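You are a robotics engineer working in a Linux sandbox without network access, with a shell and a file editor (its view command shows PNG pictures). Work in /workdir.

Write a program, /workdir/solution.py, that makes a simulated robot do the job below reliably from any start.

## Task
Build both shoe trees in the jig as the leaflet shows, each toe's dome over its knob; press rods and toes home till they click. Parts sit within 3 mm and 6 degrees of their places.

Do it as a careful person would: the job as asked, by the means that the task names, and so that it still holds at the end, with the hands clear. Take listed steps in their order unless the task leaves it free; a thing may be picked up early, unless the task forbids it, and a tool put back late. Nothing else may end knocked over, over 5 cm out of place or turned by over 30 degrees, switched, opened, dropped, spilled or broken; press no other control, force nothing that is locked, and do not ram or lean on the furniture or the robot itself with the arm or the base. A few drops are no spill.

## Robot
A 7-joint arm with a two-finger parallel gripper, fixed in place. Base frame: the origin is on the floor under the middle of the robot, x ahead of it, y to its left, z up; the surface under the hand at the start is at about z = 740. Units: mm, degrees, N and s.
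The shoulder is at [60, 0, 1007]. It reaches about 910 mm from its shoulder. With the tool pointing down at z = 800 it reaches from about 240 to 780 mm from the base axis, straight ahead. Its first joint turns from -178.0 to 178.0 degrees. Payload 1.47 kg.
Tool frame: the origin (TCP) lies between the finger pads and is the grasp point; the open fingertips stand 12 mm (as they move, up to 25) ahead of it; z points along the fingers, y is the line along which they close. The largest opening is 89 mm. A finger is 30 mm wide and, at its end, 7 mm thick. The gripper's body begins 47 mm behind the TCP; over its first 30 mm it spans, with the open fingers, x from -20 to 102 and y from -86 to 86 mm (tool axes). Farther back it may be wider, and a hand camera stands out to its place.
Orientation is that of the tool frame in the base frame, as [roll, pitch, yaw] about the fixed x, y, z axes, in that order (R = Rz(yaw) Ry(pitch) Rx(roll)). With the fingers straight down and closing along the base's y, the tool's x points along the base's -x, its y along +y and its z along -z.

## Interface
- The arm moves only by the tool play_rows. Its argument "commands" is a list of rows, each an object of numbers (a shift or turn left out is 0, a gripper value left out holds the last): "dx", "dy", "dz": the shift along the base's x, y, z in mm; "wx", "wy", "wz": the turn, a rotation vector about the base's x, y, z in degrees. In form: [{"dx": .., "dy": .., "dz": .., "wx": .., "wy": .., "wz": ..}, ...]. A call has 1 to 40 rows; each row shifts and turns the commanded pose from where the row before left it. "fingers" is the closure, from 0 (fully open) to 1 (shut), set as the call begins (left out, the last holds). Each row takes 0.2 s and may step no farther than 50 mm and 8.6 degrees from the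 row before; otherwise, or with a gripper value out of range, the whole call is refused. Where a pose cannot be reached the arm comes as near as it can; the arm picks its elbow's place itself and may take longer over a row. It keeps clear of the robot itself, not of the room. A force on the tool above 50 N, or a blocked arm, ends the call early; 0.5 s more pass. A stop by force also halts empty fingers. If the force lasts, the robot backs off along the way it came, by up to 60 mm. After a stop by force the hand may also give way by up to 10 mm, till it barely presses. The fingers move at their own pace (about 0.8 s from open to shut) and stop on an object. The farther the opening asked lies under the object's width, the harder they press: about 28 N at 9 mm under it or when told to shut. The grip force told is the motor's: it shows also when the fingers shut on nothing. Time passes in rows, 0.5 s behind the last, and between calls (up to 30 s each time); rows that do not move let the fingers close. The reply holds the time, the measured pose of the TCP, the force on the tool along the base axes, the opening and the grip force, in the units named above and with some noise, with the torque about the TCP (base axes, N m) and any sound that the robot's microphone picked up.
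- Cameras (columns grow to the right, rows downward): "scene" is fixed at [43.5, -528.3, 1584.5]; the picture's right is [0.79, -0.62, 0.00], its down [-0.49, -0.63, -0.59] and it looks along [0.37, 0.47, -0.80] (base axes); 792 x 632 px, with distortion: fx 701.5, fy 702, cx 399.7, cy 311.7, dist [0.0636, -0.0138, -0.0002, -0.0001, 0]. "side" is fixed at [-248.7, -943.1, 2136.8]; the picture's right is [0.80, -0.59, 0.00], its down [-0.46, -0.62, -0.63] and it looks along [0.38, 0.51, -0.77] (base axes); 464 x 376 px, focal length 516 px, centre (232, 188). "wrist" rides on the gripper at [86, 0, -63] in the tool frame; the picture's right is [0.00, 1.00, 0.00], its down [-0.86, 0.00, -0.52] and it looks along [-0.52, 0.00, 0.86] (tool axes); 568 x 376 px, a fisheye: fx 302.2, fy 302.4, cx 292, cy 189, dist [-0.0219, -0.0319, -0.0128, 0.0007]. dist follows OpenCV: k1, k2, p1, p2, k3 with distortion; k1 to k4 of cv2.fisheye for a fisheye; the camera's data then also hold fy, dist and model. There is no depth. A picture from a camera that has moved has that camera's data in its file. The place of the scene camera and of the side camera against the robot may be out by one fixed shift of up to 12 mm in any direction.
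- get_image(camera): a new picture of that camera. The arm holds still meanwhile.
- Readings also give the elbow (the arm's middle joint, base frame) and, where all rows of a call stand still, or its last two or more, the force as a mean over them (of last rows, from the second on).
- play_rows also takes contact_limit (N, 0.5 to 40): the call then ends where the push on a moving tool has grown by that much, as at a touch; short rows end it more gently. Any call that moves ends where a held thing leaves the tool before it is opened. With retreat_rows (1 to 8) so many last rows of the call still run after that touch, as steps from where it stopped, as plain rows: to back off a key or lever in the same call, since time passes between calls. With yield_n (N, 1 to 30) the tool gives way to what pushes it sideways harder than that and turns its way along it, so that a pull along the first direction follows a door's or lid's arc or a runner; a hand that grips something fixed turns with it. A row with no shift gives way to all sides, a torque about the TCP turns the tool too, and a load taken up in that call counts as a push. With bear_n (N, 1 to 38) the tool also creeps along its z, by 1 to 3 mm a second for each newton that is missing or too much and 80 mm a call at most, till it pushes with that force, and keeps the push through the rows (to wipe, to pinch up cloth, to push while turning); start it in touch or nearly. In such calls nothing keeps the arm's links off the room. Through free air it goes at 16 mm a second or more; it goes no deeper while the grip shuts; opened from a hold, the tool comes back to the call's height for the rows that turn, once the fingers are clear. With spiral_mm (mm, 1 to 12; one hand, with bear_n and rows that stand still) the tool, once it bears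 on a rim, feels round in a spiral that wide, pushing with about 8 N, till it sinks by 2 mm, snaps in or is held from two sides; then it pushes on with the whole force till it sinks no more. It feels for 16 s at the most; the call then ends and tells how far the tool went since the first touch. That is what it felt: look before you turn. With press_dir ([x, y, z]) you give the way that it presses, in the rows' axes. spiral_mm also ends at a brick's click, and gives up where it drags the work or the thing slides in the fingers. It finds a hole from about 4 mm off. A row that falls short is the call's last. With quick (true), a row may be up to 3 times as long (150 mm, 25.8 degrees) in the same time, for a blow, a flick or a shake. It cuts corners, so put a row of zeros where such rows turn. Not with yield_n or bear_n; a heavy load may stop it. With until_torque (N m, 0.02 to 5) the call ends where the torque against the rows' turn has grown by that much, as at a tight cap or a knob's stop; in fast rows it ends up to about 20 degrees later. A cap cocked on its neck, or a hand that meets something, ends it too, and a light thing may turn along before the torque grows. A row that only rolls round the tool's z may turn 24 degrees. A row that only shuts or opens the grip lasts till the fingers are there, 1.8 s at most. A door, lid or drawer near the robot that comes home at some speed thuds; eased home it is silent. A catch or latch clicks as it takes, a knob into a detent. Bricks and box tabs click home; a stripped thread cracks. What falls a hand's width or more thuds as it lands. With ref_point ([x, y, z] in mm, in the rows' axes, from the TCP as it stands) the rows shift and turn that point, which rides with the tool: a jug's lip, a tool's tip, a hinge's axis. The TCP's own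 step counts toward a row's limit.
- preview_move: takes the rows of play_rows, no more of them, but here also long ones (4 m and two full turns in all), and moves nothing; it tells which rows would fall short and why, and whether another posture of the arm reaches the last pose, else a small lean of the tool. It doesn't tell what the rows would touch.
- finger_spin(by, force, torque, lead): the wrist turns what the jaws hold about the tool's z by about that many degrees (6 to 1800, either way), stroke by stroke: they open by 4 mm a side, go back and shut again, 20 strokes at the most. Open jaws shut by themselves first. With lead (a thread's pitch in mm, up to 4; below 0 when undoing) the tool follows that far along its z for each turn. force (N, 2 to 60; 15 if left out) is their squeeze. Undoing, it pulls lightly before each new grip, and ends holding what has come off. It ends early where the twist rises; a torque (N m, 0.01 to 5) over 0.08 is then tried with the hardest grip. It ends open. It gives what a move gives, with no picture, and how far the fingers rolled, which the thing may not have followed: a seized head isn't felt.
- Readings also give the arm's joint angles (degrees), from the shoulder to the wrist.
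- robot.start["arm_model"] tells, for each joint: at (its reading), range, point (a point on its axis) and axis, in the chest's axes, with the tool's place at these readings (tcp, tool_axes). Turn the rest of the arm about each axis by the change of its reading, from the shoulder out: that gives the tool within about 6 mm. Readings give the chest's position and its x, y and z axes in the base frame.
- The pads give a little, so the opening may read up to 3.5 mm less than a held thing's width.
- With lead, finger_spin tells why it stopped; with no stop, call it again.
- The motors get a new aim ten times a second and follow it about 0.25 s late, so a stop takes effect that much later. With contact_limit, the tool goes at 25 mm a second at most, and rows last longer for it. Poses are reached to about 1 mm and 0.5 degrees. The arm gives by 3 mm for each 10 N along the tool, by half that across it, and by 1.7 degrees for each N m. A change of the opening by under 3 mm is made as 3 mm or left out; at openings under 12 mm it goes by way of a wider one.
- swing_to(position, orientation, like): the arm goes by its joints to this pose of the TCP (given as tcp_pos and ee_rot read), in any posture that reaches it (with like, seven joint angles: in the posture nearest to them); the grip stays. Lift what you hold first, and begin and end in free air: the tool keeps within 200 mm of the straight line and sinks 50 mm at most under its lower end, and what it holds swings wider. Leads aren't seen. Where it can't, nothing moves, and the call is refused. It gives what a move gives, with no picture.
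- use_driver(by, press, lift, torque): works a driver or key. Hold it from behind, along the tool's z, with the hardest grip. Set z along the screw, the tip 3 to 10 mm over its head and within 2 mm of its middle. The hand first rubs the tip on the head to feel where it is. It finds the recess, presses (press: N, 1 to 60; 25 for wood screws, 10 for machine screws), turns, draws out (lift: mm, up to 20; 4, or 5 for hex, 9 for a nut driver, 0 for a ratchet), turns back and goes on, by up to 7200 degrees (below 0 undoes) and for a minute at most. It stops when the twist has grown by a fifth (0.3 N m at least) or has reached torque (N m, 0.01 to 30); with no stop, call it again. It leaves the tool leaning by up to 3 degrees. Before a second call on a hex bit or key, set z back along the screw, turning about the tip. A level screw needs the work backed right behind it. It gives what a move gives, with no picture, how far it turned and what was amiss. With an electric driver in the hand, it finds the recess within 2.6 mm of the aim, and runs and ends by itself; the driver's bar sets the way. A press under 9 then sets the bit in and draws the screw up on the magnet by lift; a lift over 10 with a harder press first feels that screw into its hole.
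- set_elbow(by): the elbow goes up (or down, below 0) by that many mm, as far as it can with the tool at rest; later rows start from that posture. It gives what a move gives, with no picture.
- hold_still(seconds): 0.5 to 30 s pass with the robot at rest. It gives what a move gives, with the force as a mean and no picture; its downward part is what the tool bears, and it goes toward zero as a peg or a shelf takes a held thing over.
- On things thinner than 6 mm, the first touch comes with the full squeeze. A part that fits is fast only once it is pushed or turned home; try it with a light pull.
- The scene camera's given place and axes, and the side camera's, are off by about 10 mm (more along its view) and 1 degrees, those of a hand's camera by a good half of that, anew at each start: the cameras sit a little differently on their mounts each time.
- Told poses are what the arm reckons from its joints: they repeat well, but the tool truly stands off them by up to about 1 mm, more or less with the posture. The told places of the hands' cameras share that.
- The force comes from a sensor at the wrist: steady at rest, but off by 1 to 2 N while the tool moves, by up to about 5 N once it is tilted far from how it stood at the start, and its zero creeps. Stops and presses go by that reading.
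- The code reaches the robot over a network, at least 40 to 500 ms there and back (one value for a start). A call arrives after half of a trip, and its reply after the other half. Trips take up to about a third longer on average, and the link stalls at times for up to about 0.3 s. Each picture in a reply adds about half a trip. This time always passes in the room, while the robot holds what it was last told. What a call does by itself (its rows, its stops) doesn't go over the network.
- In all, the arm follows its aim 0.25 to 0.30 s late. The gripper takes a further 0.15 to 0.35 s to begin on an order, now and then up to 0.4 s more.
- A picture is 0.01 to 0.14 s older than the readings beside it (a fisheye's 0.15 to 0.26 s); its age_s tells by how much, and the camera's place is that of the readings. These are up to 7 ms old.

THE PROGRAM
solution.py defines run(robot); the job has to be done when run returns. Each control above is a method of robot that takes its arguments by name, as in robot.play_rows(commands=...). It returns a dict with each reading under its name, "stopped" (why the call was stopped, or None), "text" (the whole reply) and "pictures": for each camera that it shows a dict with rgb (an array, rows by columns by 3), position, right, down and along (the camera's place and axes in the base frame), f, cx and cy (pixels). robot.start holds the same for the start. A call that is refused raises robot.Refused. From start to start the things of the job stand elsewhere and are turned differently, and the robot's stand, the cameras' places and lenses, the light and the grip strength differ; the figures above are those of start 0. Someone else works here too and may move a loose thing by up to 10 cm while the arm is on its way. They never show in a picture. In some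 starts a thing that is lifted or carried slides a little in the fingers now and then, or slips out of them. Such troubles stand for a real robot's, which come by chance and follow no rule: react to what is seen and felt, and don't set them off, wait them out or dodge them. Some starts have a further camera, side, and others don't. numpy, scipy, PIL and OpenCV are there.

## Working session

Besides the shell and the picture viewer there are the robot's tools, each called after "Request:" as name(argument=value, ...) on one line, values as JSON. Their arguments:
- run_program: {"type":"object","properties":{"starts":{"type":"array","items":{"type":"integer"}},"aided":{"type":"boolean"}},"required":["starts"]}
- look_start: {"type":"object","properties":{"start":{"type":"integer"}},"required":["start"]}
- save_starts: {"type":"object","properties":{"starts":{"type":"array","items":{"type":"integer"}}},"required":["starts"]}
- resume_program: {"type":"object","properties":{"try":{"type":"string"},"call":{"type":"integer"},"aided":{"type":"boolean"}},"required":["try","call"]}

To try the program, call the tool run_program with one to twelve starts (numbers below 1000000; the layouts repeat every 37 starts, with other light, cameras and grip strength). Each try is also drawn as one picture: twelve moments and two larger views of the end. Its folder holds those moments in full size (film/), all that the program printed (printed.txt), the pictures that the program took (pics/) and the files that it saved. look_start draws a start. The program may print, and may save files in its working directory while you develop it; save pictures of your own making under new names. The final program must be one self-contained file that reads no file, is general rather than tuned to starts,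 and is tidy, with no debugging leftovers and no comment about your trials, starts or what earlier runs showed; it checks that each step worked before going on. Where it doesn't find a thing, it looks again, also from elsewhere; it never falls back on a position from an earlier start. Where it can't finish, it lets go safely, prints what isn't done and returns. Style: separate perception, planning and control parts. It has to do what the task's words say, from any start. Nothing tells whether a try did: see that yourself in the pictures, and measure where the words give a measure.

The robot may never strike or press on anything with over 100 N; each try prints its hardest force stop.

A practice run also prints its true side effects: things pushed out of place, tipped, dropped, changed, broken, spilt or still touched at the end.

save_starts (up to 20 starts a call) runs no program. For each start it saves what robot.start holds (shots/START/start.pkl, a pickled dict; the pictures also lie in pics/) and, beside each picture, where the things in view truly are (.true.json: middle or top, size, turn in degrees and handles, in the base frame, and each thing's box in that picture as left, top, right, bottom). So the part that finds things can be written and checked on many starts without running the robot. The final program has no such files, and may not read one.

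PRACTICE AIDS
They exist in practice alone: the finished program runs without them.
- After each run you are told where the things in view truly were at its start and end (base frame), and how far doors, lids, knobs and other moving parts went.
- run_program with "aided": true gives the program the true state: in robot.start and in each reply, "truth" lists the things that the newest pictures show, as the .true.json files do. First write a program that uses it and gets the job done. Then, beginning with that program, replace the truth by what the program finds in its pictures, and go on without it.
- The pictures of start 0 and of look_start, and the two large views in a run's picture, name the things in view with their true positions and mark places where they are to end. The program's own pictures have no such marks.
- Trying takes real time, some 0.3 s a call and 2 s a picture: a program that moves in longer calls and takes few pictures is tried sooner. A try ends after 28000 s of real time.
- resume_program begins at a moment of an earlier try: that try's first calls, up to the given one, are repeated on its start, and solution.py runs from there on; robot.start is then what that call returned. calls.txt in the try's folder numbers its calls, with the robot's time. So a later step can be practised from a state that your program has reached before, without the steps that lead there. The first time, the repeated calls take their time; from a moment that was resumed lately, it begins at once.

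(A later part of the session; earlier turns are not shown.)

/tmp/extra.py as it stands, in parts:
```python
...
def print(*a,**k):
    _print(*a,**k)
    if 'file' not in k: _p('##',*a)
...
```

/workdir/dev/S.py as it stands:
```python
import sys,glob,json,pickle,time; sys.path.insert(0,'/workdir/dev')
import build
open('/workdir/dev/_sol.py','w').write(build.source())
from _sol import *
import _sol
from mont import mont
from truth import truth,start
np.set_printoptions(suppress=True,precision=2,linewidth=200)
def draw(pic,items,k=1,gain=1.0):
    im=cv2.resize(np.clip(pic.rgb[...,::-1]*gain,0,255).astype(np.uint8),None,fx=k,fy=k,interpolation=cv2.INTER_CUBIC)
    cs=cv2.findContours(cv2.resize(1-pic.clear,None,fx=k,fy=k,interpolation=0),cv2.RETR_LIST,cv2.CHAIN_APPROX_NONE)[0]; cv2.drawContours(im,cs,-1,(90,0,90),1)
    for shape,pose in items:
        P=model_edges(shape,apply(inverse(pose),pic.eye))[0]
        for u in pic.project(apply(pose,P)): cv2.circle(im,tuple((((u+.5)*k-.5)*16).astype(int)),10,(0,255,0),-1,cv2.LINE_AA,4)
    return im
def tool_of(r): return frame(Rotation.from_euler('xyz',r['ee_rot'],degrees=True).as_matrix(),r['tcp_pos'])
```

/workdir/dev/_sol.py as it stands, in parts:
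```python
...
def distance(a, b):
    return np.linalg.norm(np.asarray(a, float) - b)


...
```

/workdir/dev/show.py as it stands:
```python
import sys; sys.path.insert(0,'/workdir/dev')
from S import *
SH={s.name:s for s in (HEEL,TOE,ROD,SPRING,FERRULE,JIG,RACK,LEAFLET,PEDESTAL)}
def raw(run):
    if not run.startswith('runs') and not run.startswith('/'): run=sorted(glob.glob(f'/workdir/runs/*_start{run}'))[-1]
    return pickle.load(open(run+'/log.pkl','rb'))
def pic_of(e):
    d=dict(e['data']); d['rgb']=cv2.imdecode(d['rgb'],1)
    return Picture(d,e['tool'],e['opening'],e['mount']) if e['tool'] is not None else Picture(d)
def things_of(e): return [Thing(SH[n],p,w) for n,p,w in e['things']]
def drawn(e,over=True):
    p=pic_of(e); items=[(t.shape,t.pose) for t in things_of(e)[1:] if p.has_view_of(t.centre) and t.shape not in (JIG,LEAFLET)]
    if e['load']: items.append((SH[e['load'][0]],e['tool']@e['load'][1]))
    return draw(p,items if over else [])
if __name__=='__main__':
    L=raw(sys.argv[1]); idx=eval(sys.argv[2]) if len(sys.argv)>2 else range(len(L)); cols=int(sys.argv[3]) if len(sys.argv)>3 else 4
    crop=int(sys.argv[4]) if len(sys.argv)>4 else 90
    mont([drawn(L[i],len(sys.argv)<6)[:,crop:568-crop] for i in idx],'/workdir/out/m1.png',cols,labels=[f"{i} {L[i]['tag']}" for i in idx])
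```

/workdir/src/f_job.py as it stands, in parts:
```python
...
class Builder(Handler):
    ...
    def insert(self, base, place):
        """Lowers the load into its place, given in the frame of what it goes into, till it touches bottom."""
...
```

Request:
run_program(starts=[249,224,256,257,258,259,260,261,262,263], aided=true)

```text
start 249: the program ran to its end; ended at 1009 s after 513 calls; force stops 0; side effects: none; picture: runs/042_start249/film.png
truly, at the start (base frame, mm): heel block middle [336.0, 280.0, 775.0], turned 173.0 degrees; coil spring middle [635.0, -56.0, 790.0], turned 72.0 degrees; spring ferrule middle [430.0, -185.0, 746.0], turned -178.0 degrees; coil spring middle [623.0, -94.0, 790.0], turned 72.0 degrees; spring ferrule middle [589.0, 77.0, 746.0], turned -6.0 degrees; heel block middle [366.0, 137.0, 775.0], turned 160.0 degrees; coil spring middle [610.0, -132.0, 790.0], turned 72.0 degrees; spring ferrule middle [398.0, -231.0, 746.0], turned 109.0 degrees; coil spring middle [598.0, -170.0, 790.0], turned 72.0 degrees; spring ferrule middle [502.0, -207.0, 746.0], turned 43.0 degrees; brass rod middle [681.0, -71.0, 799.0], turned 72.0 degrees; brass rod middle [668.0, -109.0, 799.0], turned 72.0 degrees; toe block middle [311.0, 426.0, 755.0], turned -95.0 degrees; brass rod middle [656.0, -147.0, 799.0], turned 72.0 degrees; brass rod middle [644.0, -185.0, 799.0], turned 72.0 degrees; toe block middle [533.0, 337.0, 755.0], turned 177.0 degrees
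truly, at the end (base frame, mm): heel block middle [492.0, -25.0, 795.0], turned -91.0 degrees; coil spring middle [510.0, -44.0, 849.0], turned 137.0 degrees; spring ferrule middle [501.0, 139.0, 877.0], turned 17.0 degrees; coil spring middle [501.0, 139.0, 848.0], turned -91.0 degrees; heel block middle [491.0, 125.0, 791.0], turned -91.0 degrees; coil spring middle [501.0, 112.0, 848.0], turned -97.0 degrees; spring ferrule middle [500.0, 111.0, 877.0], turned -28.0 degrees; coil spring middle [510.0, -16.0, 852.0], turned 121.0 degrees; spring ferrule middle [514.0, -47.0, 877.0], turned -109.0 degrees; brass rod middle [510.0, -45.0, 855.0], turned -91.0 degrees; brass rod middle [511.0, -17.0, 858.0], turned -77.0 degrees; toe block middle [498.0, 125.0, 946.0], turned -90.0 degrees; brass rod middle [500.0, 111.0, 855.0], turned -61.0 degrees; brass rod middle [501.0, 139.0, 855.0], turned -75.0 degrees; toe block middle [522.0, -39.0, 947.0], turned -93.0 degrees; shoe tree jig middle [500.0, 50.0, 765.0], turned -90.0 degrees
Trouble with a heel: it slipped in the fingers.
Trouble with a toe: it did not stay between the fingers.
Trouble with a toe: it was not between the fingers.
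Stopped, as a toe is no longer seen in its place. Not done: the toes.

start 224: the program ran to its end; ended at 890 s after 423 calls; force stops 0; side effects: none; picture: runs/042_start224/film.png
truly, at the start (base frame, mm): heel block middle [130.0, 403.0, 775.0], turned 52.0 degrees; coil spring middle [609.0, 330.0, 790.0], turned 99.0 degrees; spring ferrule middle [216.0, 390.0, 746.0], turned -168.0 degrees; coil spring middle [616.0, 291.0, 790.0], turned 99.0 degrees; spring ferrule middle [508.0, 195.0, 746.0], turned -22.0 degrees; heel block middle [130.0, 539.0, 775.0], turned 150.0 degrees; coil spring middle [622.0, 251.0, 790.0], turned 99.0 degrees; spring ferrule middle [289.0, 359.0, 746.0], turned 166.0 degrees; coil spring middle [629.0, 212.0, 790.0], turned 99.0 degrees; spring ferrule middle [421.0, 151.0, 746.0], turned 66.0 degrees; brass rod middle [657.0, 338.0, 799.0], turned 99.0 degrees; brass rod middle [663.0, 298.0, 799.0], turned 99.0 degrees; toe block middle [324.0, 602.0, 755.0], turned -87.0 degrees; brass rod middle [670.0, 259.0, 799.0], turned 99.0 degrees; brass rod middle [676.0, 219.0, 799.0], turned 99.0 degrees; toe block middle [95.0, 685.0, 755.0], turned 9.0 degrees
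truly, at the end (base frame, mm): heel block middle [400.0, 364.0, 791.0], turned -43.0 degrees; coil spring middle [310.0, 467.0, 848.0], turned -60.0 degrees; coil spring middle [417.0, 362.0, 848.0], turned 166.0 degrees; spring ferrule middle [290.0, 488.0, 877.0], turned -157.0 degrees; heel block middle [294.0, 471.0, 791.0], turned -46.0 degrees; coil spring middle [396.0, 381.0, 848.0], turned 3.0 degrees; coil spring middle [291.0, 488.0, 848.0], turned -45.0 degrees; spring ferrule middle [310.0, 467.0, 877.0], turned 84.0 degrees; brass rod middle [290.0, 487.0, 855.0], turned 118.0 degrees; brass rod middle [417.0, 361.0, 855.0], turned -58.0 degrees; toe block middle [299.0, 476.0, 946.0], turned -44.0 degrees; brass rod middle [397.0, 381.0, 855.0], turned -29.0 degrees; brass rod middle [310.0, 467.0, 855.0], turned -32.0 degrees; toe block middle [405.0, 369.0, 946.0], turned -45.0 degrees; shoe tree jig middle [354.0, 424.0, 765.0], turned -45.0 degrees
Both shoe trees are built.

start 256: the program ran to its end; ended at 837 s after 444 calls; force stops 0; side effects: none; picture: runs/042_start256/film.png
truly, at the start (base frame, mm): heel block middle [684.0, 28.0, 775.0], turned 160.0 degrees; coil spring middle [564.0, -229.0, 790.0], turned 92.0 degrees; spring ferrule middle [361.0, -256.0, 746.0], turned 159.0 degrees; coil spring middle [566.0, -269.0, 790.0], turned 92.0 degrees; spring ferrule middle [442.0, -247.0, 746.0], turned 64.0 degrees; heel block middle [502.0, 413.0, 775.0], turned -60.0 degrees; coil spring middle [567.0, -309.0, 790.0], turned 92.0 degrees; spring ferrule middle [387.0, -96.0, 746.0], turned -120.0 degrees; coil spring middle [568.0, -349.0, 790.0], turned 92.0 degrees; spring ferrule middle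 [717.0, -203.0, 746.0], turned 94.0 degrees; brass rod middle [612.0, -228.0, 799.0], turned 92.0 degrees; brass rod middle [614.0, -268.0, 799.0], turned 92.0 degrees; toe block middle [384.0, 1.0, 755.0], turned -57.0 degrees; brass rod middle [615.0, -308.0, 799.0], turned 92.0 degrees; brass rod middle [616.0, -348.0, 799.0], turned 92.0 degrees; toe block middle [718.0, 179.0, 755.0], turned 149.0 degrees
truly, at the end (base frame, mm): heel block middle [541.0, 26.0, 791.0], turned -91.0 degrees; coil spring middle [549.0, 11.0, 848.0], turned 102.0 degrees; spring ferrule middle [551.0, -111.0, 877.0], turned -127.0 degrees; coil spring middle [550.0, 39.0, 848.0], turned 168.0 degrees; spring ferrule middle [551.0, -139.0, 877.0], turned 140.0 degrees; heel block middle [541.0, -125.0, 791.0], turned -90.0 degrees; coil spring middle [550.0, -111.0, 848.0], turned 103.0 degrees; spring ferrule middle [551.0, 40.0, 877.0], turned -107.0 degrees; coil spring middle [551.0, -140.0, 848.0], turned 90.0 degrees; spring ferrule middle [550.0, 12.0, 877.0], turned 63.0 degrees; brass rod middle [551.0, -139.0, 855.0], turned -90.0 degrees; brass rod middle [551.0, -111.0, 855.0], turned 136.0 degrees; toe block middle [547.0, 26.0, 946.0], turned -90.0 degrees; brass rod middle [550.0, 12.0, 855.0], turned -17.0 degrees; brass rod middle [550.0, 40.0, 855.0], turned -30.0 degrees; toe block middle [548.0, -125.0, 946.0], turned -89.0 degrees
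Both shoe trees are built.

start 257: the program ran to its end; ended at 965 s after 450 calls; force stops 0; side effects: none; picture: runs/042_start257/film.png
truly, at the start (base frame, mm): heel block middle [221.0, 431.0, 775.0], turned 21.0 degrees; coil spring middle [591.0, 197.0, 790.0], turned 140.0 degrees; spring ferrule middle [653.0, 284.0, 746.0], turned 37.0 degrees; coil spring middle [622.0, 171.0, 790.0], turned 140.0 degrees; spring ferrule middle [508.0, 129.0, 746.0], turned -61.0 degrees; heel block middle [266.0, 299.0, 775.0], turned 84.0 degrees; coil spring middle [652.0, 145.0, 790.0], turned 140.0 degrees; spring ferrule middle [418.0, 93.0, 746.0], turned 104.0 degrees; coil spring middle [683.0, 119.0, 790.0], turned 140.0 degrees; spring ferrule middle [419.0, 205.0, 746.0], turned 146.0 degrees; brass rod middle [623.0, 233.0, 799.0], turned 140.0 degrees; brass rod middle [653.0, 208.0, 799.0], turned 140.0 degrees; toe block middle [339.0, 537.0, 755.0], turned -155.0 degrees; brass rod middle [684.0, 182.0, 799.0], turned 140.0 degrees; brass rod middle [714.0, 156.0, 799.0], turned 140.0 degrees; toe block middle [211.0, 662.0, 755.0], turned -42.0 degrees
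truly, at the end (base frame, mm): heel block middle [400.0, 365.0, 791.0], turned -45.0 degrees; coil spring middle [502.0, 275.0, 848.0], turned -180.0 degrees; coil spring middle [417.0, 362.0, 848.0], turned -2.0 degrees; heel block middle [506.0, 258.0, 791.0], turned -44.0 degrees; coil spring middle [398.0, 380.0, 848.0], turned 33.0 degrees; spring ferrule middle [418.0, 361.0, 877.0], turned -30.0 degrees; coil spring middle [524.0, 256.0, 848.0], turned 134.0 degrees; brass rod middle [503.0, 274.0, 855.0], turned 1.0 degrees; brass rod middle [523.0, 255.0, 855.0], turned -90.0 degrees; toe block middle [405.0, 369.0, 946.0], turned -45.0 degrees; brass rod middle [417.0, 361.0, 855.0], turned -151.0 degrees; brass rod middle [397.0, 381.0, 855.0], turned 15.0 degrees; toe block middle [511.0, 263.0, 946.0], turned -44.0 degrees; shoe tree jig middle [460.0, 318.0, 765.0], turned -45.0 degrees; rod holder middle [653.0, 176.0, 760.0], turned -40.0 degrees
Trouble with a ferrule: it was not between the fingers.
Both shoe trees are built.

start 258: the program ran to its end; ended at 1074 s after 462 calls; force stops 0; side effects: none; picture: runs/042_start258/film.png
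truly, at the start (base frame, mm): heel block middle [177.0, 312.0, 775.0], turned 121.0 degrees; coil spring middle [607.0, 198.0, 790.0], turned 131.0 degrees; spring ferrule middle [393.0, 119.0, 746.0], turned 174.0 degrees; coil spring middle [634.0, 168.0, 790.0], turned 131.0 degrees; spring ferrule middle [565.0, 363.0, 746.0], turned -131.0 degrees; heel block middle [139.0, 541.0, 775.0], turned -167.0 degrees; coil spring middle [660.0, 138.0, 790.0], turned 131.0 degrees; spring ferrule middle [623.0, 301.0, 746.0], turned 98.0 degrees; coil spring middle [686.0, 107.0, 790.0], turned 131.0 degrees; spring ferrule middle [409.0, 167.0, 746.0], turned -131.0 degrees; brass rod middle [643.0, 229.0, 799.0], turned 131.0 degrees; brass rod middle [670.0, 199.0, 799.0], turned 131.0 degrees; toe block middle [398.0, 548.0, 755.0], turned 92.0 degrees; brass rod middle [696.0, 169.0, 799.0], turned 131.0 degrees; brass rod middle [722.0, 139.0, 799.0], turned 131.0 degrees; toe block middle [265.0, 657.0, 755.0], turned 127.0 degrees
truly, at the end (base frame, mm): heel block middle [435.0, 258.0, 791.0], turned -43.0 degrees; coil spring middle [347.0, 362.0, 848.0], turned -150.0 degrees; spring ferrule middle [327.0, 381.0, 877.0], turned 83.0 degrees; coil spring middle [452.0, 256.0, 848.0], turned 135.0 degrees; spring ferrule middle [432.0, 275.0, 877.0], turned 97.0 degrees; heel block middle [330.0, 365.0, 791.0], turned -46.0 degrees; coil spring middle [432.0, 275.0, 848.0], turned -179.0 degrees; spring ferrule middle [346.0, 362.0, 877.0], turned 127.0 degrees; coil spring middle [327.0, 382.0, 848.0], turned -148.0 degrees; spring ferrule middle [452.0, 255.0, 877.0], turned -115.0 degrees; brass rod middle [452.0, 255.0, 855.0], turned -43.0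 degrees; brass rod middle [432.0, 275.0, 855.0], turned -180.0 degrees; toe block middle [440.0, 263.0, 946.0], turned -45.0 degrees; brass rod middle [346.0, 361.0, 855.0], turned 0.0 degrees; brass rod middle [327.0, 381.0, 855.0], turned 0.0 degrees; toe block middle [335.0, 370.0, 946.0], turned -45.0 degrees
Both shoe trees are built.

start 259: the program ran to its end; ended at 876 s after 444 calls; force stops 0; side effects: none; picture: runs/042_start259/film.png
truly, at the start (base frame, mm): heel block middle [326.0, -65.0, 775.0], turned -164.0 degrees; coil spring middle [399.0, -242.0, 790.0], turned 91.0 degrees; spring ferrule middle [324.0, -139.0, 746.0], turned -2.0 degrees; coil spring middle [399.0, -282.0, 790.0], turned 91.0 degrees; spring ferrule middle [329.0, -376.0, 746.0], turned -7.0 degrees; heel block middle [409.0, 327.0, 775.0], turned -110.0 degrees; coil spring middle [400.0, -322.0, 790.0], turned 91.0 degrees; spring ferrule middle [371.0, -450.0, 746.0], turned -52.0 degrees; coil spring middle [401.0, -362.0, 790.0], turned 91.0 degrees; spring ferrule middle [616.0, -246.0, 746.0], turned -108.0 degrees; brass rod middle [447.0, -241.0, 799.0], turned 91.0 degrees; brass rod middle [447.0, -281.0, 799.0], turned 91.0 degrees; toe block middle [429.0, 182.0, 755.0], turned -146.0 degrees; brass rod middle [448.0, -321.0, 799.0], turned 91.0 degrees; brass rod middle [449.0, -361.0, 799.0], turned 91.0 degrees; toe block middle [608.0, 294.0, 755.0], turned 131.0 degrees
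truly, at the end (base frame, mm): heel block middle [441.0, 26.0, 791.0], turned -92.0 degrees; coil spring middle [451.0, 39.0, 848.0], turned -46.0 degrees; coil spring middle [449.0, 11.0, 848.0], turned 102.0 degrees; spring ferrule middle [450.0, -139.0, 877.0], turned -158.0 degrees; heel block middle [441.0, -124.0, 791.0], turned -92.0 degrees; coil spring middle [451.0, -112.0, 848.0], turned 136.0 degrees; spring ferrule middle [451.0, -111.0, 877.0], turned 39.0 degrees; coil spring middle [449.0, -140.0, 848.0], turned -64.0 degrees; spring ferrule middle [450.0, 11.0, 877.0], turned 85.0 degrees; brass rod middle [449.0, -139.0, 855.0], turned -45.0 degrees; brass rod middle [451.0, -111.0, 855.0], turned -47.0 degrees; toe block middle [448.0, -125.0, 946.0], turned -91.0 degrees; brass rod middle [449.0, 11.0, 855.0], turned -60.0 degrees; brass rod middle [450.0, 39.0, 855.0], turned -33.0 degrees; toe block middle [447.0, 26.0, 946.0], turned -91.0 degrees; shoe tree jig middle [450.0, -50.0, 765.0], turned -90.0 degrees
Trouble with a heel: it was not between the fingers.
Both shoe trees are built.

start 260: the program ran to its end; ended at 959 s after 492 calls; force stops 0; side effects: none; picture: runs/042_start260/film.png
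truly, at the start (base frame, mm): heel block middle [541.0, 117.0, 775.0], turned 173.0 degrees; coil spring middle [633.0, -269.0, 790.0], turned 88.0 degrees; spring ferrule middle [555.0, -146.0, 746.0], turned 156.0 degrees; coil spring middle [632.0, -309.0, 790.0], turned 88.0 degrees; spring ferrule middle [643.0, -211.0, 746.0], turned -139.0 degrees; heel block middle [576.0, 284.0, 775.0], turned -168.0 degrees; coil spring middle [631.0, -349.0, 790.0], turned 88.0 degrees; spring ferrule middle [552.0, -321.0, 746.0], turned -114.0 degrees; coil spring middle [630.0, -389.0, 790.0], turned 88.0 degrees; spring ferrule middle [579.0, -391.0, 746.0], turned 67.0 degrees; brass rod middle [681.0, -270.0, 799.0], turned 88.0 degrees; brass rod middle [680.0, -310.0, 799.0], turned 88.0 degrees; toe block middle [773.0, 370.0, 755.0], turned -157.0 degrees; brass rod middle [679.0, -350.0, 799.0], turned 88.0 degrees; brass rod middle [678.0, -390.0, 799.0], turned 88.0 degrees; toe block middle [764.0, 110.0, 755.0], turned -6.0 degrees
truly, at the end (base frame, mm): heel block middle [641.0, 25.0, 791.0], turned -89.0 degrees; coil spring middle [651.0, -140.0, 848.0], turned -45.0 degrees; coil spring middle [650.0, -112.0, 848.0], turned 118.0 degrees; heel block middle [641.0, -125.0, 791.0], turned -89.0 degrees; coil spring middle [651.0, 11.0, 848.0], turned 134.0 degrees; coil spring middle [650.0, 38.0, 848.0], turned -108.0 degrees; spring ferrule middle [651.0, 11.0, 877.0], turned -1.0 degrees; brass rod middle [650.0, -139.0, 855.0], turned -119.0 degrees; brass rod middle [650.0, 11.0, 855.0], turned 166.0 degrees; toe block middle [647.0, 25.0, 946.0], turned -91.0 degrees; brass rod middle [650.0, -111.0, 855.0], turned -103.0 degrees; brass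 rod middle [650.0, 39.0, 855.0], turned 47.0 degrees; toe block middle [648.0, -125.0, 946.0], turned -90.0 degrees; shoe tree jig middle [650.0, -50.0, 765.0], turned -90.0 degrees
Trouble with a ferrule: it was not between the fingers.
Both shoe trees are built.

start 261: the program ran to its end; ended at 949 s after 477 calls; force stops 0; side effects: none; picture: runs/042_start261/film.png
truly, at the start (base frame, mm): heel block middle [130.0, 403.0, 775.0], turned 52.0 degrees; coil spring middle [609.0, 330.0, 790.0], turned 99.0 degrees; spring ferrule middle [216.0, 390.0, 746.0], turned -168.0 degrees; coil spring middle [616.0, 291.0, 790.0], turned 99.0 degrees; spring ferrule middle [508.0, 195.0, 746.0], turned -22.0 degrees; heel block middle [130.0, 539.0, 775.0], turned 150.0 degrees; coil spring middle [622.0, 251.0, 790.0], turned 99.0 degrees; spring ferrule middle [289.0, 359.0, 746.0], turned 166.0 degrees; coil spring middle [629.0, 212.0, 790.0], turned 99.0 degrees; spring ferrule middle [421.0, 151.0, 746.0], turned 66.0 degrees; brass rod middle [657.0, 338.0, 799.0], turned 99.0 degrees; brass rod middle [663.0, 298.0, 799.0], turned 99.0 degrees; toe block middle [324.0, 602.0, 755.0], turned -87.0 degrees; brass rod middle [670.0, 259.0, 799.0], turned 99.0 degrees; brass rod middle [676.0, 219.0, 799.0], turned 99.0 degrees; toe block middle [95.0, 685.0, 755.0], turned 9.0 degrees
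truly, at the end (base frame, mm): heel block middle [400.0, 365.0, 791.0], turned -44.0 degrees; coil spring middle [309.0, 467.0, 848.0], turned -76.0 degrees; coil spring middle [397.0, 381.0, 848.0], turned 121.0 degrees; spring ferrule middle [309.0, 468.0, 877.0], turned 50.0 degrees; heel block middle [293.0, 471.0, 791.0], turned -47.0 degrees; coil spring middle [416.0, 362.0, 848.0], turned -76.0 degrees; spring ferrule middle [396.0, 381.0, 877.0], turned -131.0 degrees; coil spring middle [291.0, 489.0, 848.0], turned -47.0 degrees; spring ferrule middle [291.0, 488.0, 877.0], turned -55.0 degrees; brass rod middle [291.0, 488.0, 855.0], turned -48.0 degrees; brass rod middle [416.0, 361.0, 855.0], turned -67.0 degrees; toe block middle [299.0, 476.0, 946.0], turned -45.0 degrees; brass rod middle [396.0, 381.0, 855.0], turned -30.0 degrees; brass rod middle [310.0, 467.0, 855.0], turned -2.0 degrees; toe block middle [405.0, 369.0, 946.0], turned -45.0 degrees; shoe tree jig middle [354.0, 424.0, 765.0], turned -45.0 degrees
Trouble with a ferrule: it was not between the fingers.
Both shoe trees are built.

start 262: the program ran to its end; ended at 2084 s after 964 calls; force stops 0; side effects: none; picture: runs/042_start262/film.png
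truly, at the start (base frame, mm): heel block middle [129.0, 588.0, 775.0], turned -106.0 degrees; coil spring middle [560.0, 214.0, 790.0], turned 122.0 degrees; spring ferrule middle [282.0, 348.0, 746.0], turned 128.0 degrees; coil spring middle [582.0, 180.0, 790.0], turned 122.0 degrees; spring ferrule middle [451.0, 198.0, 746.0], turned -9.0 degrees; heel block middle [51.0, 510.0, 775.0], turned -1.0 degrees; coil spring middle [603.0, 146.0, 790.0], turned 122.0 degrees; spring ferrule middle [405.0, 142.0, 746.0], turned -68.0 degrees; coil spring middle [624.0, 112.0, 790.0], turned 122.0 degrees; spring ferrule middle [741.0, 376.0, 746.0], turned 157.0 degrees; brass rod middle [601.0, 239.0, 799.0], turned 122.0 degrees; brass rod middle [622.0, 205.0, 799.0], turned 122.0 degrees; toe block middle [329.0, 244.0, 755.0], turned -170.0 degrees; brass rod middle [644.0, 172.0, 799.0], turned 122.0 degrees; brass rod middle [665.0, 138.0, 799.0], turned 122.0 degrees; toe block middle [229.0, 425.0, 755.0], turned -43.0 degrees
truly, at the end (base frame, mm): heel block middle [365.0, 400.0, 791.0], turned -45.0 degrees; coil spring middle [382.0, 397.0, 848.0], turned -46.0 degrees; spring ferrule middle [488.0, 291.0, 877.0], turned 22.0 degrees; coil spring middle [362.0, 417.0, 848.0], turned -179.0 degrees; spring ferrule middle [382.0, 397.0, 877.0], turned -71.0 degrees; heel block middle [471.0, 294.0, 791.0], turned -46.0 degrees; coil spring middle [488.0, 291.0, 848.0], turned 168.0 degrees; spring ferrule middle [468.0, 311.0, 877.0], turned -10.0 degrees; coil spring middle [468.0, 312.0, 848.0], turned -39.0 degrees; brass rod middle [362.0, 417.0, 855.0], turned 147.0 degrees; brass rod middle [487.0, 291.0, 855.0], turned -60.0 degrees;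 toe block middle [476.0, 299.0, 946.0], turned -45.0 degrees; brass rod middle [468.0, 311.0, 855.0], turned 0.0 degrees; brass rod middle [382.0, 397.0, 855.0], turned -20.0 degrees; toe block middle [370.0, 405.0, 946.0], turned -46.0 degrees; shoe tree jig middle [424.0, 354.0, 765.0], turned -45.0 degrees
Trouble with a heel: it slipped in the fingers.
Trouble with a heel: it slipped in the fingers.
Trouble with a rod: it slipped in the fingers.
Trouble with a rod: it is not where it was.
Trouble with a rod: it was not between the fingers.
Trouble with a rod: it was not between the fingers.
Trouble with a rod: it was not between the fingers.
Trouble with a rod: it was not between the fingers.
Trouble with a rod: it was not between the fingers.
Trouble with a spring: it is not where it was.
Trouble with a spring: it is not where it was.
Trouble with a spring: it is not where it was.
Trouble with a spring: it is not where it was.
Both shoe trees are built.

start 263: the program ran to its end; ended at 976 s after 447 calls; force stops 0; side effects: none; picture: runs/042_start263/film.png
truly, at the start (base frame, mm): heel block middle [208.0, 518.0, 775.0], turned -43.0 degrees; coil spring middle [538.0, 172.0, 790.0], turned 131.0 degrees; spring ferrule middle [680.0, 185.0, 746.0], turned -17.0 degrees; coil spring middle [564.0, 142.0, 790.0], turned 131.0 degrees; spring ferrule middle [237.0, 287.0, 746.0], turned 175.0 degrees; heel block middle [288.0, 679.0, 775.0], turned -101.0 degrees; coil spring middle [590.0, 112.0, 790.0], turned 131.0 degrees; spring ferrule middle [302.0, 269.0, 746.0], turned -54.0 degrees; coil spring middle [617.0, 82.0, 790.0], turned 131.0 degrees; spring ferrule middle [289.0, 318.0, 746.0], turned -62.0 degrees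; brass rod middle [574.0, 204.0, 799.0], turned 131.0 degrees; brass rod middle [600.0, 174.0, 799.0], turned 131.0 degrees; toe block middle [132.0, 405.0, 755.0], turned 11.0 degrees; brass rod middle [626.0, 144.0, 799.0], turned 131.0 degrees; brass rod middle [653.0, 114.0, 799.0], turned 131.0 degrees; toe block middle [86.0, 593.0, 755.0], turned -5.0 degrees
truly, at the end (base frame, mm): heel block middle [436.0, 329.0, 791.0], turned -44.0 degrees; coil spring middle [452.0, 325.0, 848.0], turned -165.0 degrees; coil spring middle [325.0, 452.0, 848.0], turned 16.0 degrees; heel block middle [329.0, 435.0, 791.0], turned -43.0 degrees; coil spring middle [432.0, 346.0, 848.0], turned 0.0 degrees; coil spring middle [346.0, 432.0, 848.0], turned -178.0 degrees; brass rod middle [326.0, 451.0, 855.0], turned 1.0 degrees; brass rod middle [346.0, 432.0, 855.0], turned -73.0 degrees; toe block middle [334.0, 440.0, 946.0], turned -45.0 degrees; brass rod middle [432.0, 345.0, 855.0], turned -1.0 degrees; brass rod middle [452.0, 326.0, 855.0], turned 17.0 degrees; toe block middle [440.0, 334.0, 946.0], turned -45.0 degrees; shoe tree jig middle [389.0, 389.0, 765.0], turned -45.0 degrees; leaflet middle [574.0, 553.0, 873.0], turned -63.0 degrees
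Both shoe trees are built.
```

```bash
cd /workdir && awk '/approach toe/{f=1} f' runs/042_start249/trace.txt | grep -v "confirm<search\|inspect<\|truth-est\|press<" | cut -c1-175 | tail -62; python3 - <<'E'
import sys; sys.path.insert(0,'/workdir/dev')
from show import *
L=raw('runs/042_start249'); last=None
for i,e in enumerate(L):
    T=e['truth']['things'] if isinstance(e['truth'],dict) else e['truth']
    s=[(t['name'][:4],t['centre'],t.get('tilt')) for t in T if t['name'] in('heel block','toe block') and distance(t['centre'][:2],(500,-25))<45]
    if i>75 and s and s!=last: print(i,round(e['t']),e['tag'][:18],s); last=s
E
```

```text
689 approach toe [533.9 336.8 755.9] cost 5.1 final False w 77 z [ 0.1 -0.6 -0.8]
705   #90 confirm<approach toe [-0.1  0.7 -1.1  0.3  0.4 -0.5  0.1] 0.98 335
712   #91 confirm<take toe [-0.2  0.3  0.3 -0.  -0.   0.3  0.2] 0.84 245
714    set_opening<grip [531.6 334.7 771.7] F [-0.3 -1.8  2.6] w 76.4   
716 put_down [583.4 326.8 740. ] [-0. -0.  1.] z [ 0.6 -0.7 -0.3]
732    feel<put_down [575.6 336.9 796.3] F [ 0.6 -2.5 -0.1] w 76.4 stopped in row 12: TOUCH  
736 approach toe [585.3 324.3 803. ] cost 0.0 final True w 74 z [ 0. -0. -1.]
749   #94 confirm<approach toe [-0.4  0.6 -0.1 -0.1  0.  -0.   0. ] 0.99 305
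756   #95 confirm<take toe [ 0.3 -0.  -0.  -0.4 -0.1  0.   0.3] 0.99 373
758    set_opening<grip [578.4 332.7 823. ] F [-0.1 -0.9  3.1] w 71.8   
777    feel<insert [508.2 -25.2 967.7] F [ 0.1 -0.5  0. ] w 71.8 stopped in row 9: TOUCH  
777  inserted [ 0.1 -0.3  1.7] w 71.8 tilt 0.4
789   #98 confirm<is_seen toe [-0.3 -0.   1.4 -0.1 -0.1  0.   0. ] 0.95 304
791    set_opening<press_home [ 507.   -25.2 1041.9] F [ 0.5 -0.3 -0.7] w 0.0   
799    feel<press_home [ 509.3  -26.7 1035. ] F [ 0.4 -0.3  0.6] w 0.0 stopped in row 12: TOUCH  
810 approach toe [310.9 425.6 755.1] cost 5.7 final False w 77 z [ 0.6  0.  -0.8]
823   #99 confirm<approach toe [ 0.2 -0.1 -0.6 -0.3  0.1 -0.4  0.1] 0.99 330
830   #100 confirm<take toe [-0.6  0.5  0.3  0.1 -0.1  0.   0.2] 0.91 240
832    set_opening<grip [313.8 423.8 769.7] F [1.  0.1 0.2] w 76.4   
834 put_down [486.6 473.  740. ] [-0.  0.  1.] z [-0.6  0.7 -0.3]
849    feel<put_down [494.  464.  796.6] F [-0.1 -2.2 -4.2] w 76.4 stopped in row 11: TOUCH  
853 approach toe [485.6 475.2 803. ] cost 0.0 final True w 74 z [ 0. -0. -1.]
864   #103 confirm<approach toe [-0.2 -0.3  0.1  0.  -0.   0.   0. ] 0.99 305
870   #104 confirm<take toe [ 0.1 -0.3 -0.1  0.2  0.1  0.   0.2] 0.99 371
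873    set_opening<grip [492.8 467.1 822.4] F [ 0.2 -0.1 -0.3] w 71.8   
874    take<fetch [492.4 466.9 852.2] F [ 0.  -0.2 -1.8] w 64.0 stopped in row 6: the held thing left the tool; the commanded pose is now the measured one  
878    feel<take [492.8 467.  846.8] F [ 0.5  0.2 -0.2] w 64.0 stopped in row 8: TOUCH  
882 ## Trouble with a toe: it did not stay between the fingers.
894    explain toe [485.7 473.7 802.9] [-0.  0.  1.] 0.95
907    explain toe [485.7 473.5 802.8] [-0. -0.  1.] 0.93
907 approach toe [485.7 473.5 802.8] cost 1.0 final True w 76 z [ 0.3 -0.4 -0.9]
913   #110 confirm<approach toe [-0.2 -0.3  0.   0.   0.  -0.4  0.1] 0.99 148
919    feel<take [488.6 470.5 809.6] F [ 0.  -0.2  0.9] w 88.9 stopped in row 5: TOUCH  
920   #111 confirm<take toe [ 0.5  0.2  0.1  0.1  0.1 -0.2  0. ] 0.98 187
924 ## Trouble with a toe: it was not between the fingers.
934    explain toe [486.1 473.9 803. ] [-0.  0.  1.] 0.94
949    explain toe [486.1 473.4 802.3] [-0. -0.  1.] 0.94
949 approach toe [486.1 473.4 802.3] cost 1.0 final True w 76 z [-0.3  0.4 -0.9]
956   #117 confirm<approach toe [-0.2 -0.1 -0.1  0.1 -0.  -0.6  0.2] 0.98 316
963   #118 confirm<take toe [ 0.1 -0.3  0.7  0.5  0.3  0.1  0.5] 0.96 328
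965    set_opening<grip [493.9 464.6 803.9] F [ 0.5 -0.8 -2.1] w 76.0   
982    feel<insert [509.6 124.8 948.4] F [-0.4 -1.3 -1. ] w 76.0 stopped in row 8: TOUCH  
982  inserted [0.5 0.3 1.4] w 76.0 tilt 0.2
991   #121 confirm<is_seen toe [-0.2  0.3 -0.6  0.1  0.5  0.4  0.2] 0.95 315
991   #122 confirm<is_seen toe [-0.1  0.4 -2.7  0.   0.   0.2 -0. ] 0.1 236
1003   #125 confirm<is_seen toe [ 0.3 -0.3  0.1 -0.1 -0.1  0.3  0.1] 0.03 179
1003   #125 confirm<is_seen toe [ 0.3 -0.9 -0.1  0.  -0.1 -1.2 -0.1] 0.11 200
1003   #125 confirm<is_seen toe [ 1.3  0.6 -0.  -0.   0.1 -1.3  0. ] 0.14 188
1003 ## Stopped, as a toe is no longer seen in its place. Not done: the toes.
1009 END cpu 74
76 585 take<fetch<build_i [('heel', [490.0, -25.0, 791.0], 0)]
97 768 inspect<insert<bui [('heel', [490.0, -25.0, 791.0], 0), ('toe ', [497.0, -25.0, 985.0], 0)]
98 789 stands<build_in [('heel', [491.0, -25.0, 791.0], 0), ('toe ', [497.0, -25.0, 948.0], 0)]
99 823 approach<fetch<bui [('heel', [491.0, -25.0, 791.0], 0), ('toe ', [497.0, -25.0, 946.0], 0)]
102 844 inspect<put_down<f [('heel', [492.0, -25.0, 793.0], 3), ('toe ', [506.0, -31.0, 947.0], 3)]
103 864 approach<fetch<bui [('heel', [492.0, -25.0, 795.0], 10), ('toe ', [520.0, -42.0, 948.0], 10)]
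121 991 stands<build_in [('heel', [492.0, -25.0, 795.0], 10), ('toe ', [522.0, -39.0, 947.0], 10)]
```

View /workdir/runs/042_start249/film.png

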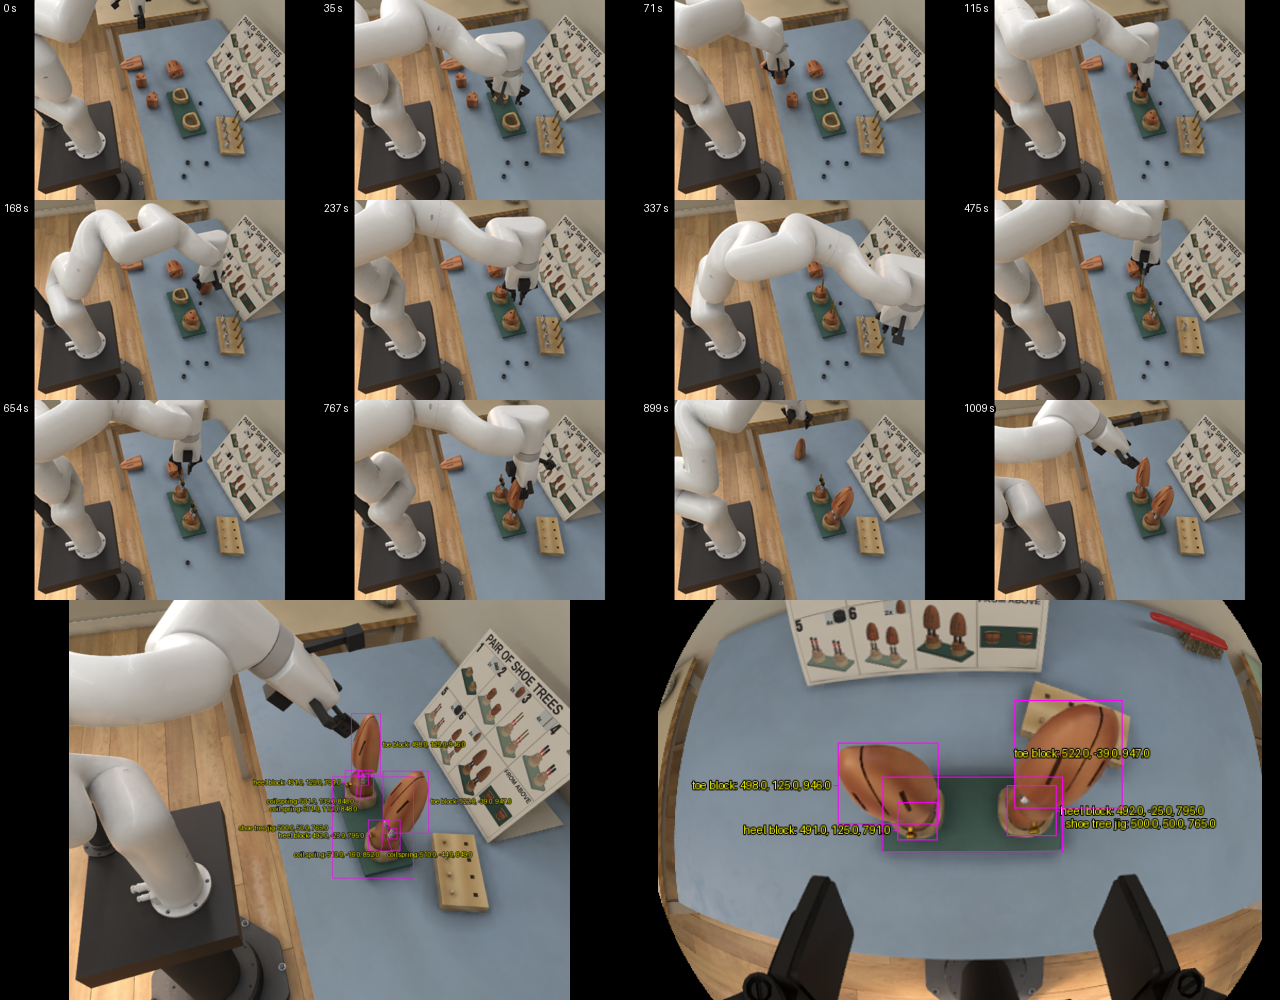

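```bash
cd /workdir && wc -l src/*.py && ls runs | tail -15 && ls runs/042_start249
```

```text
    91 src/a_base.py
   206 src/b_things.py
   516 src/c_see.py
   587 src/d_plan.py
   134 src/e_control.py
   586 src/f_job.py
  2120 total
041_start251
041_start252
041_start253
041_start254
041_start255
042_start224
042_start249
042_start256
042_start257
042_start258
042_start259
042_start260
042_start261
042_start262
042_start263
calls.txt
film
film.png
log.pkl
pics
printed.txt
solution.py
trace.txt
```

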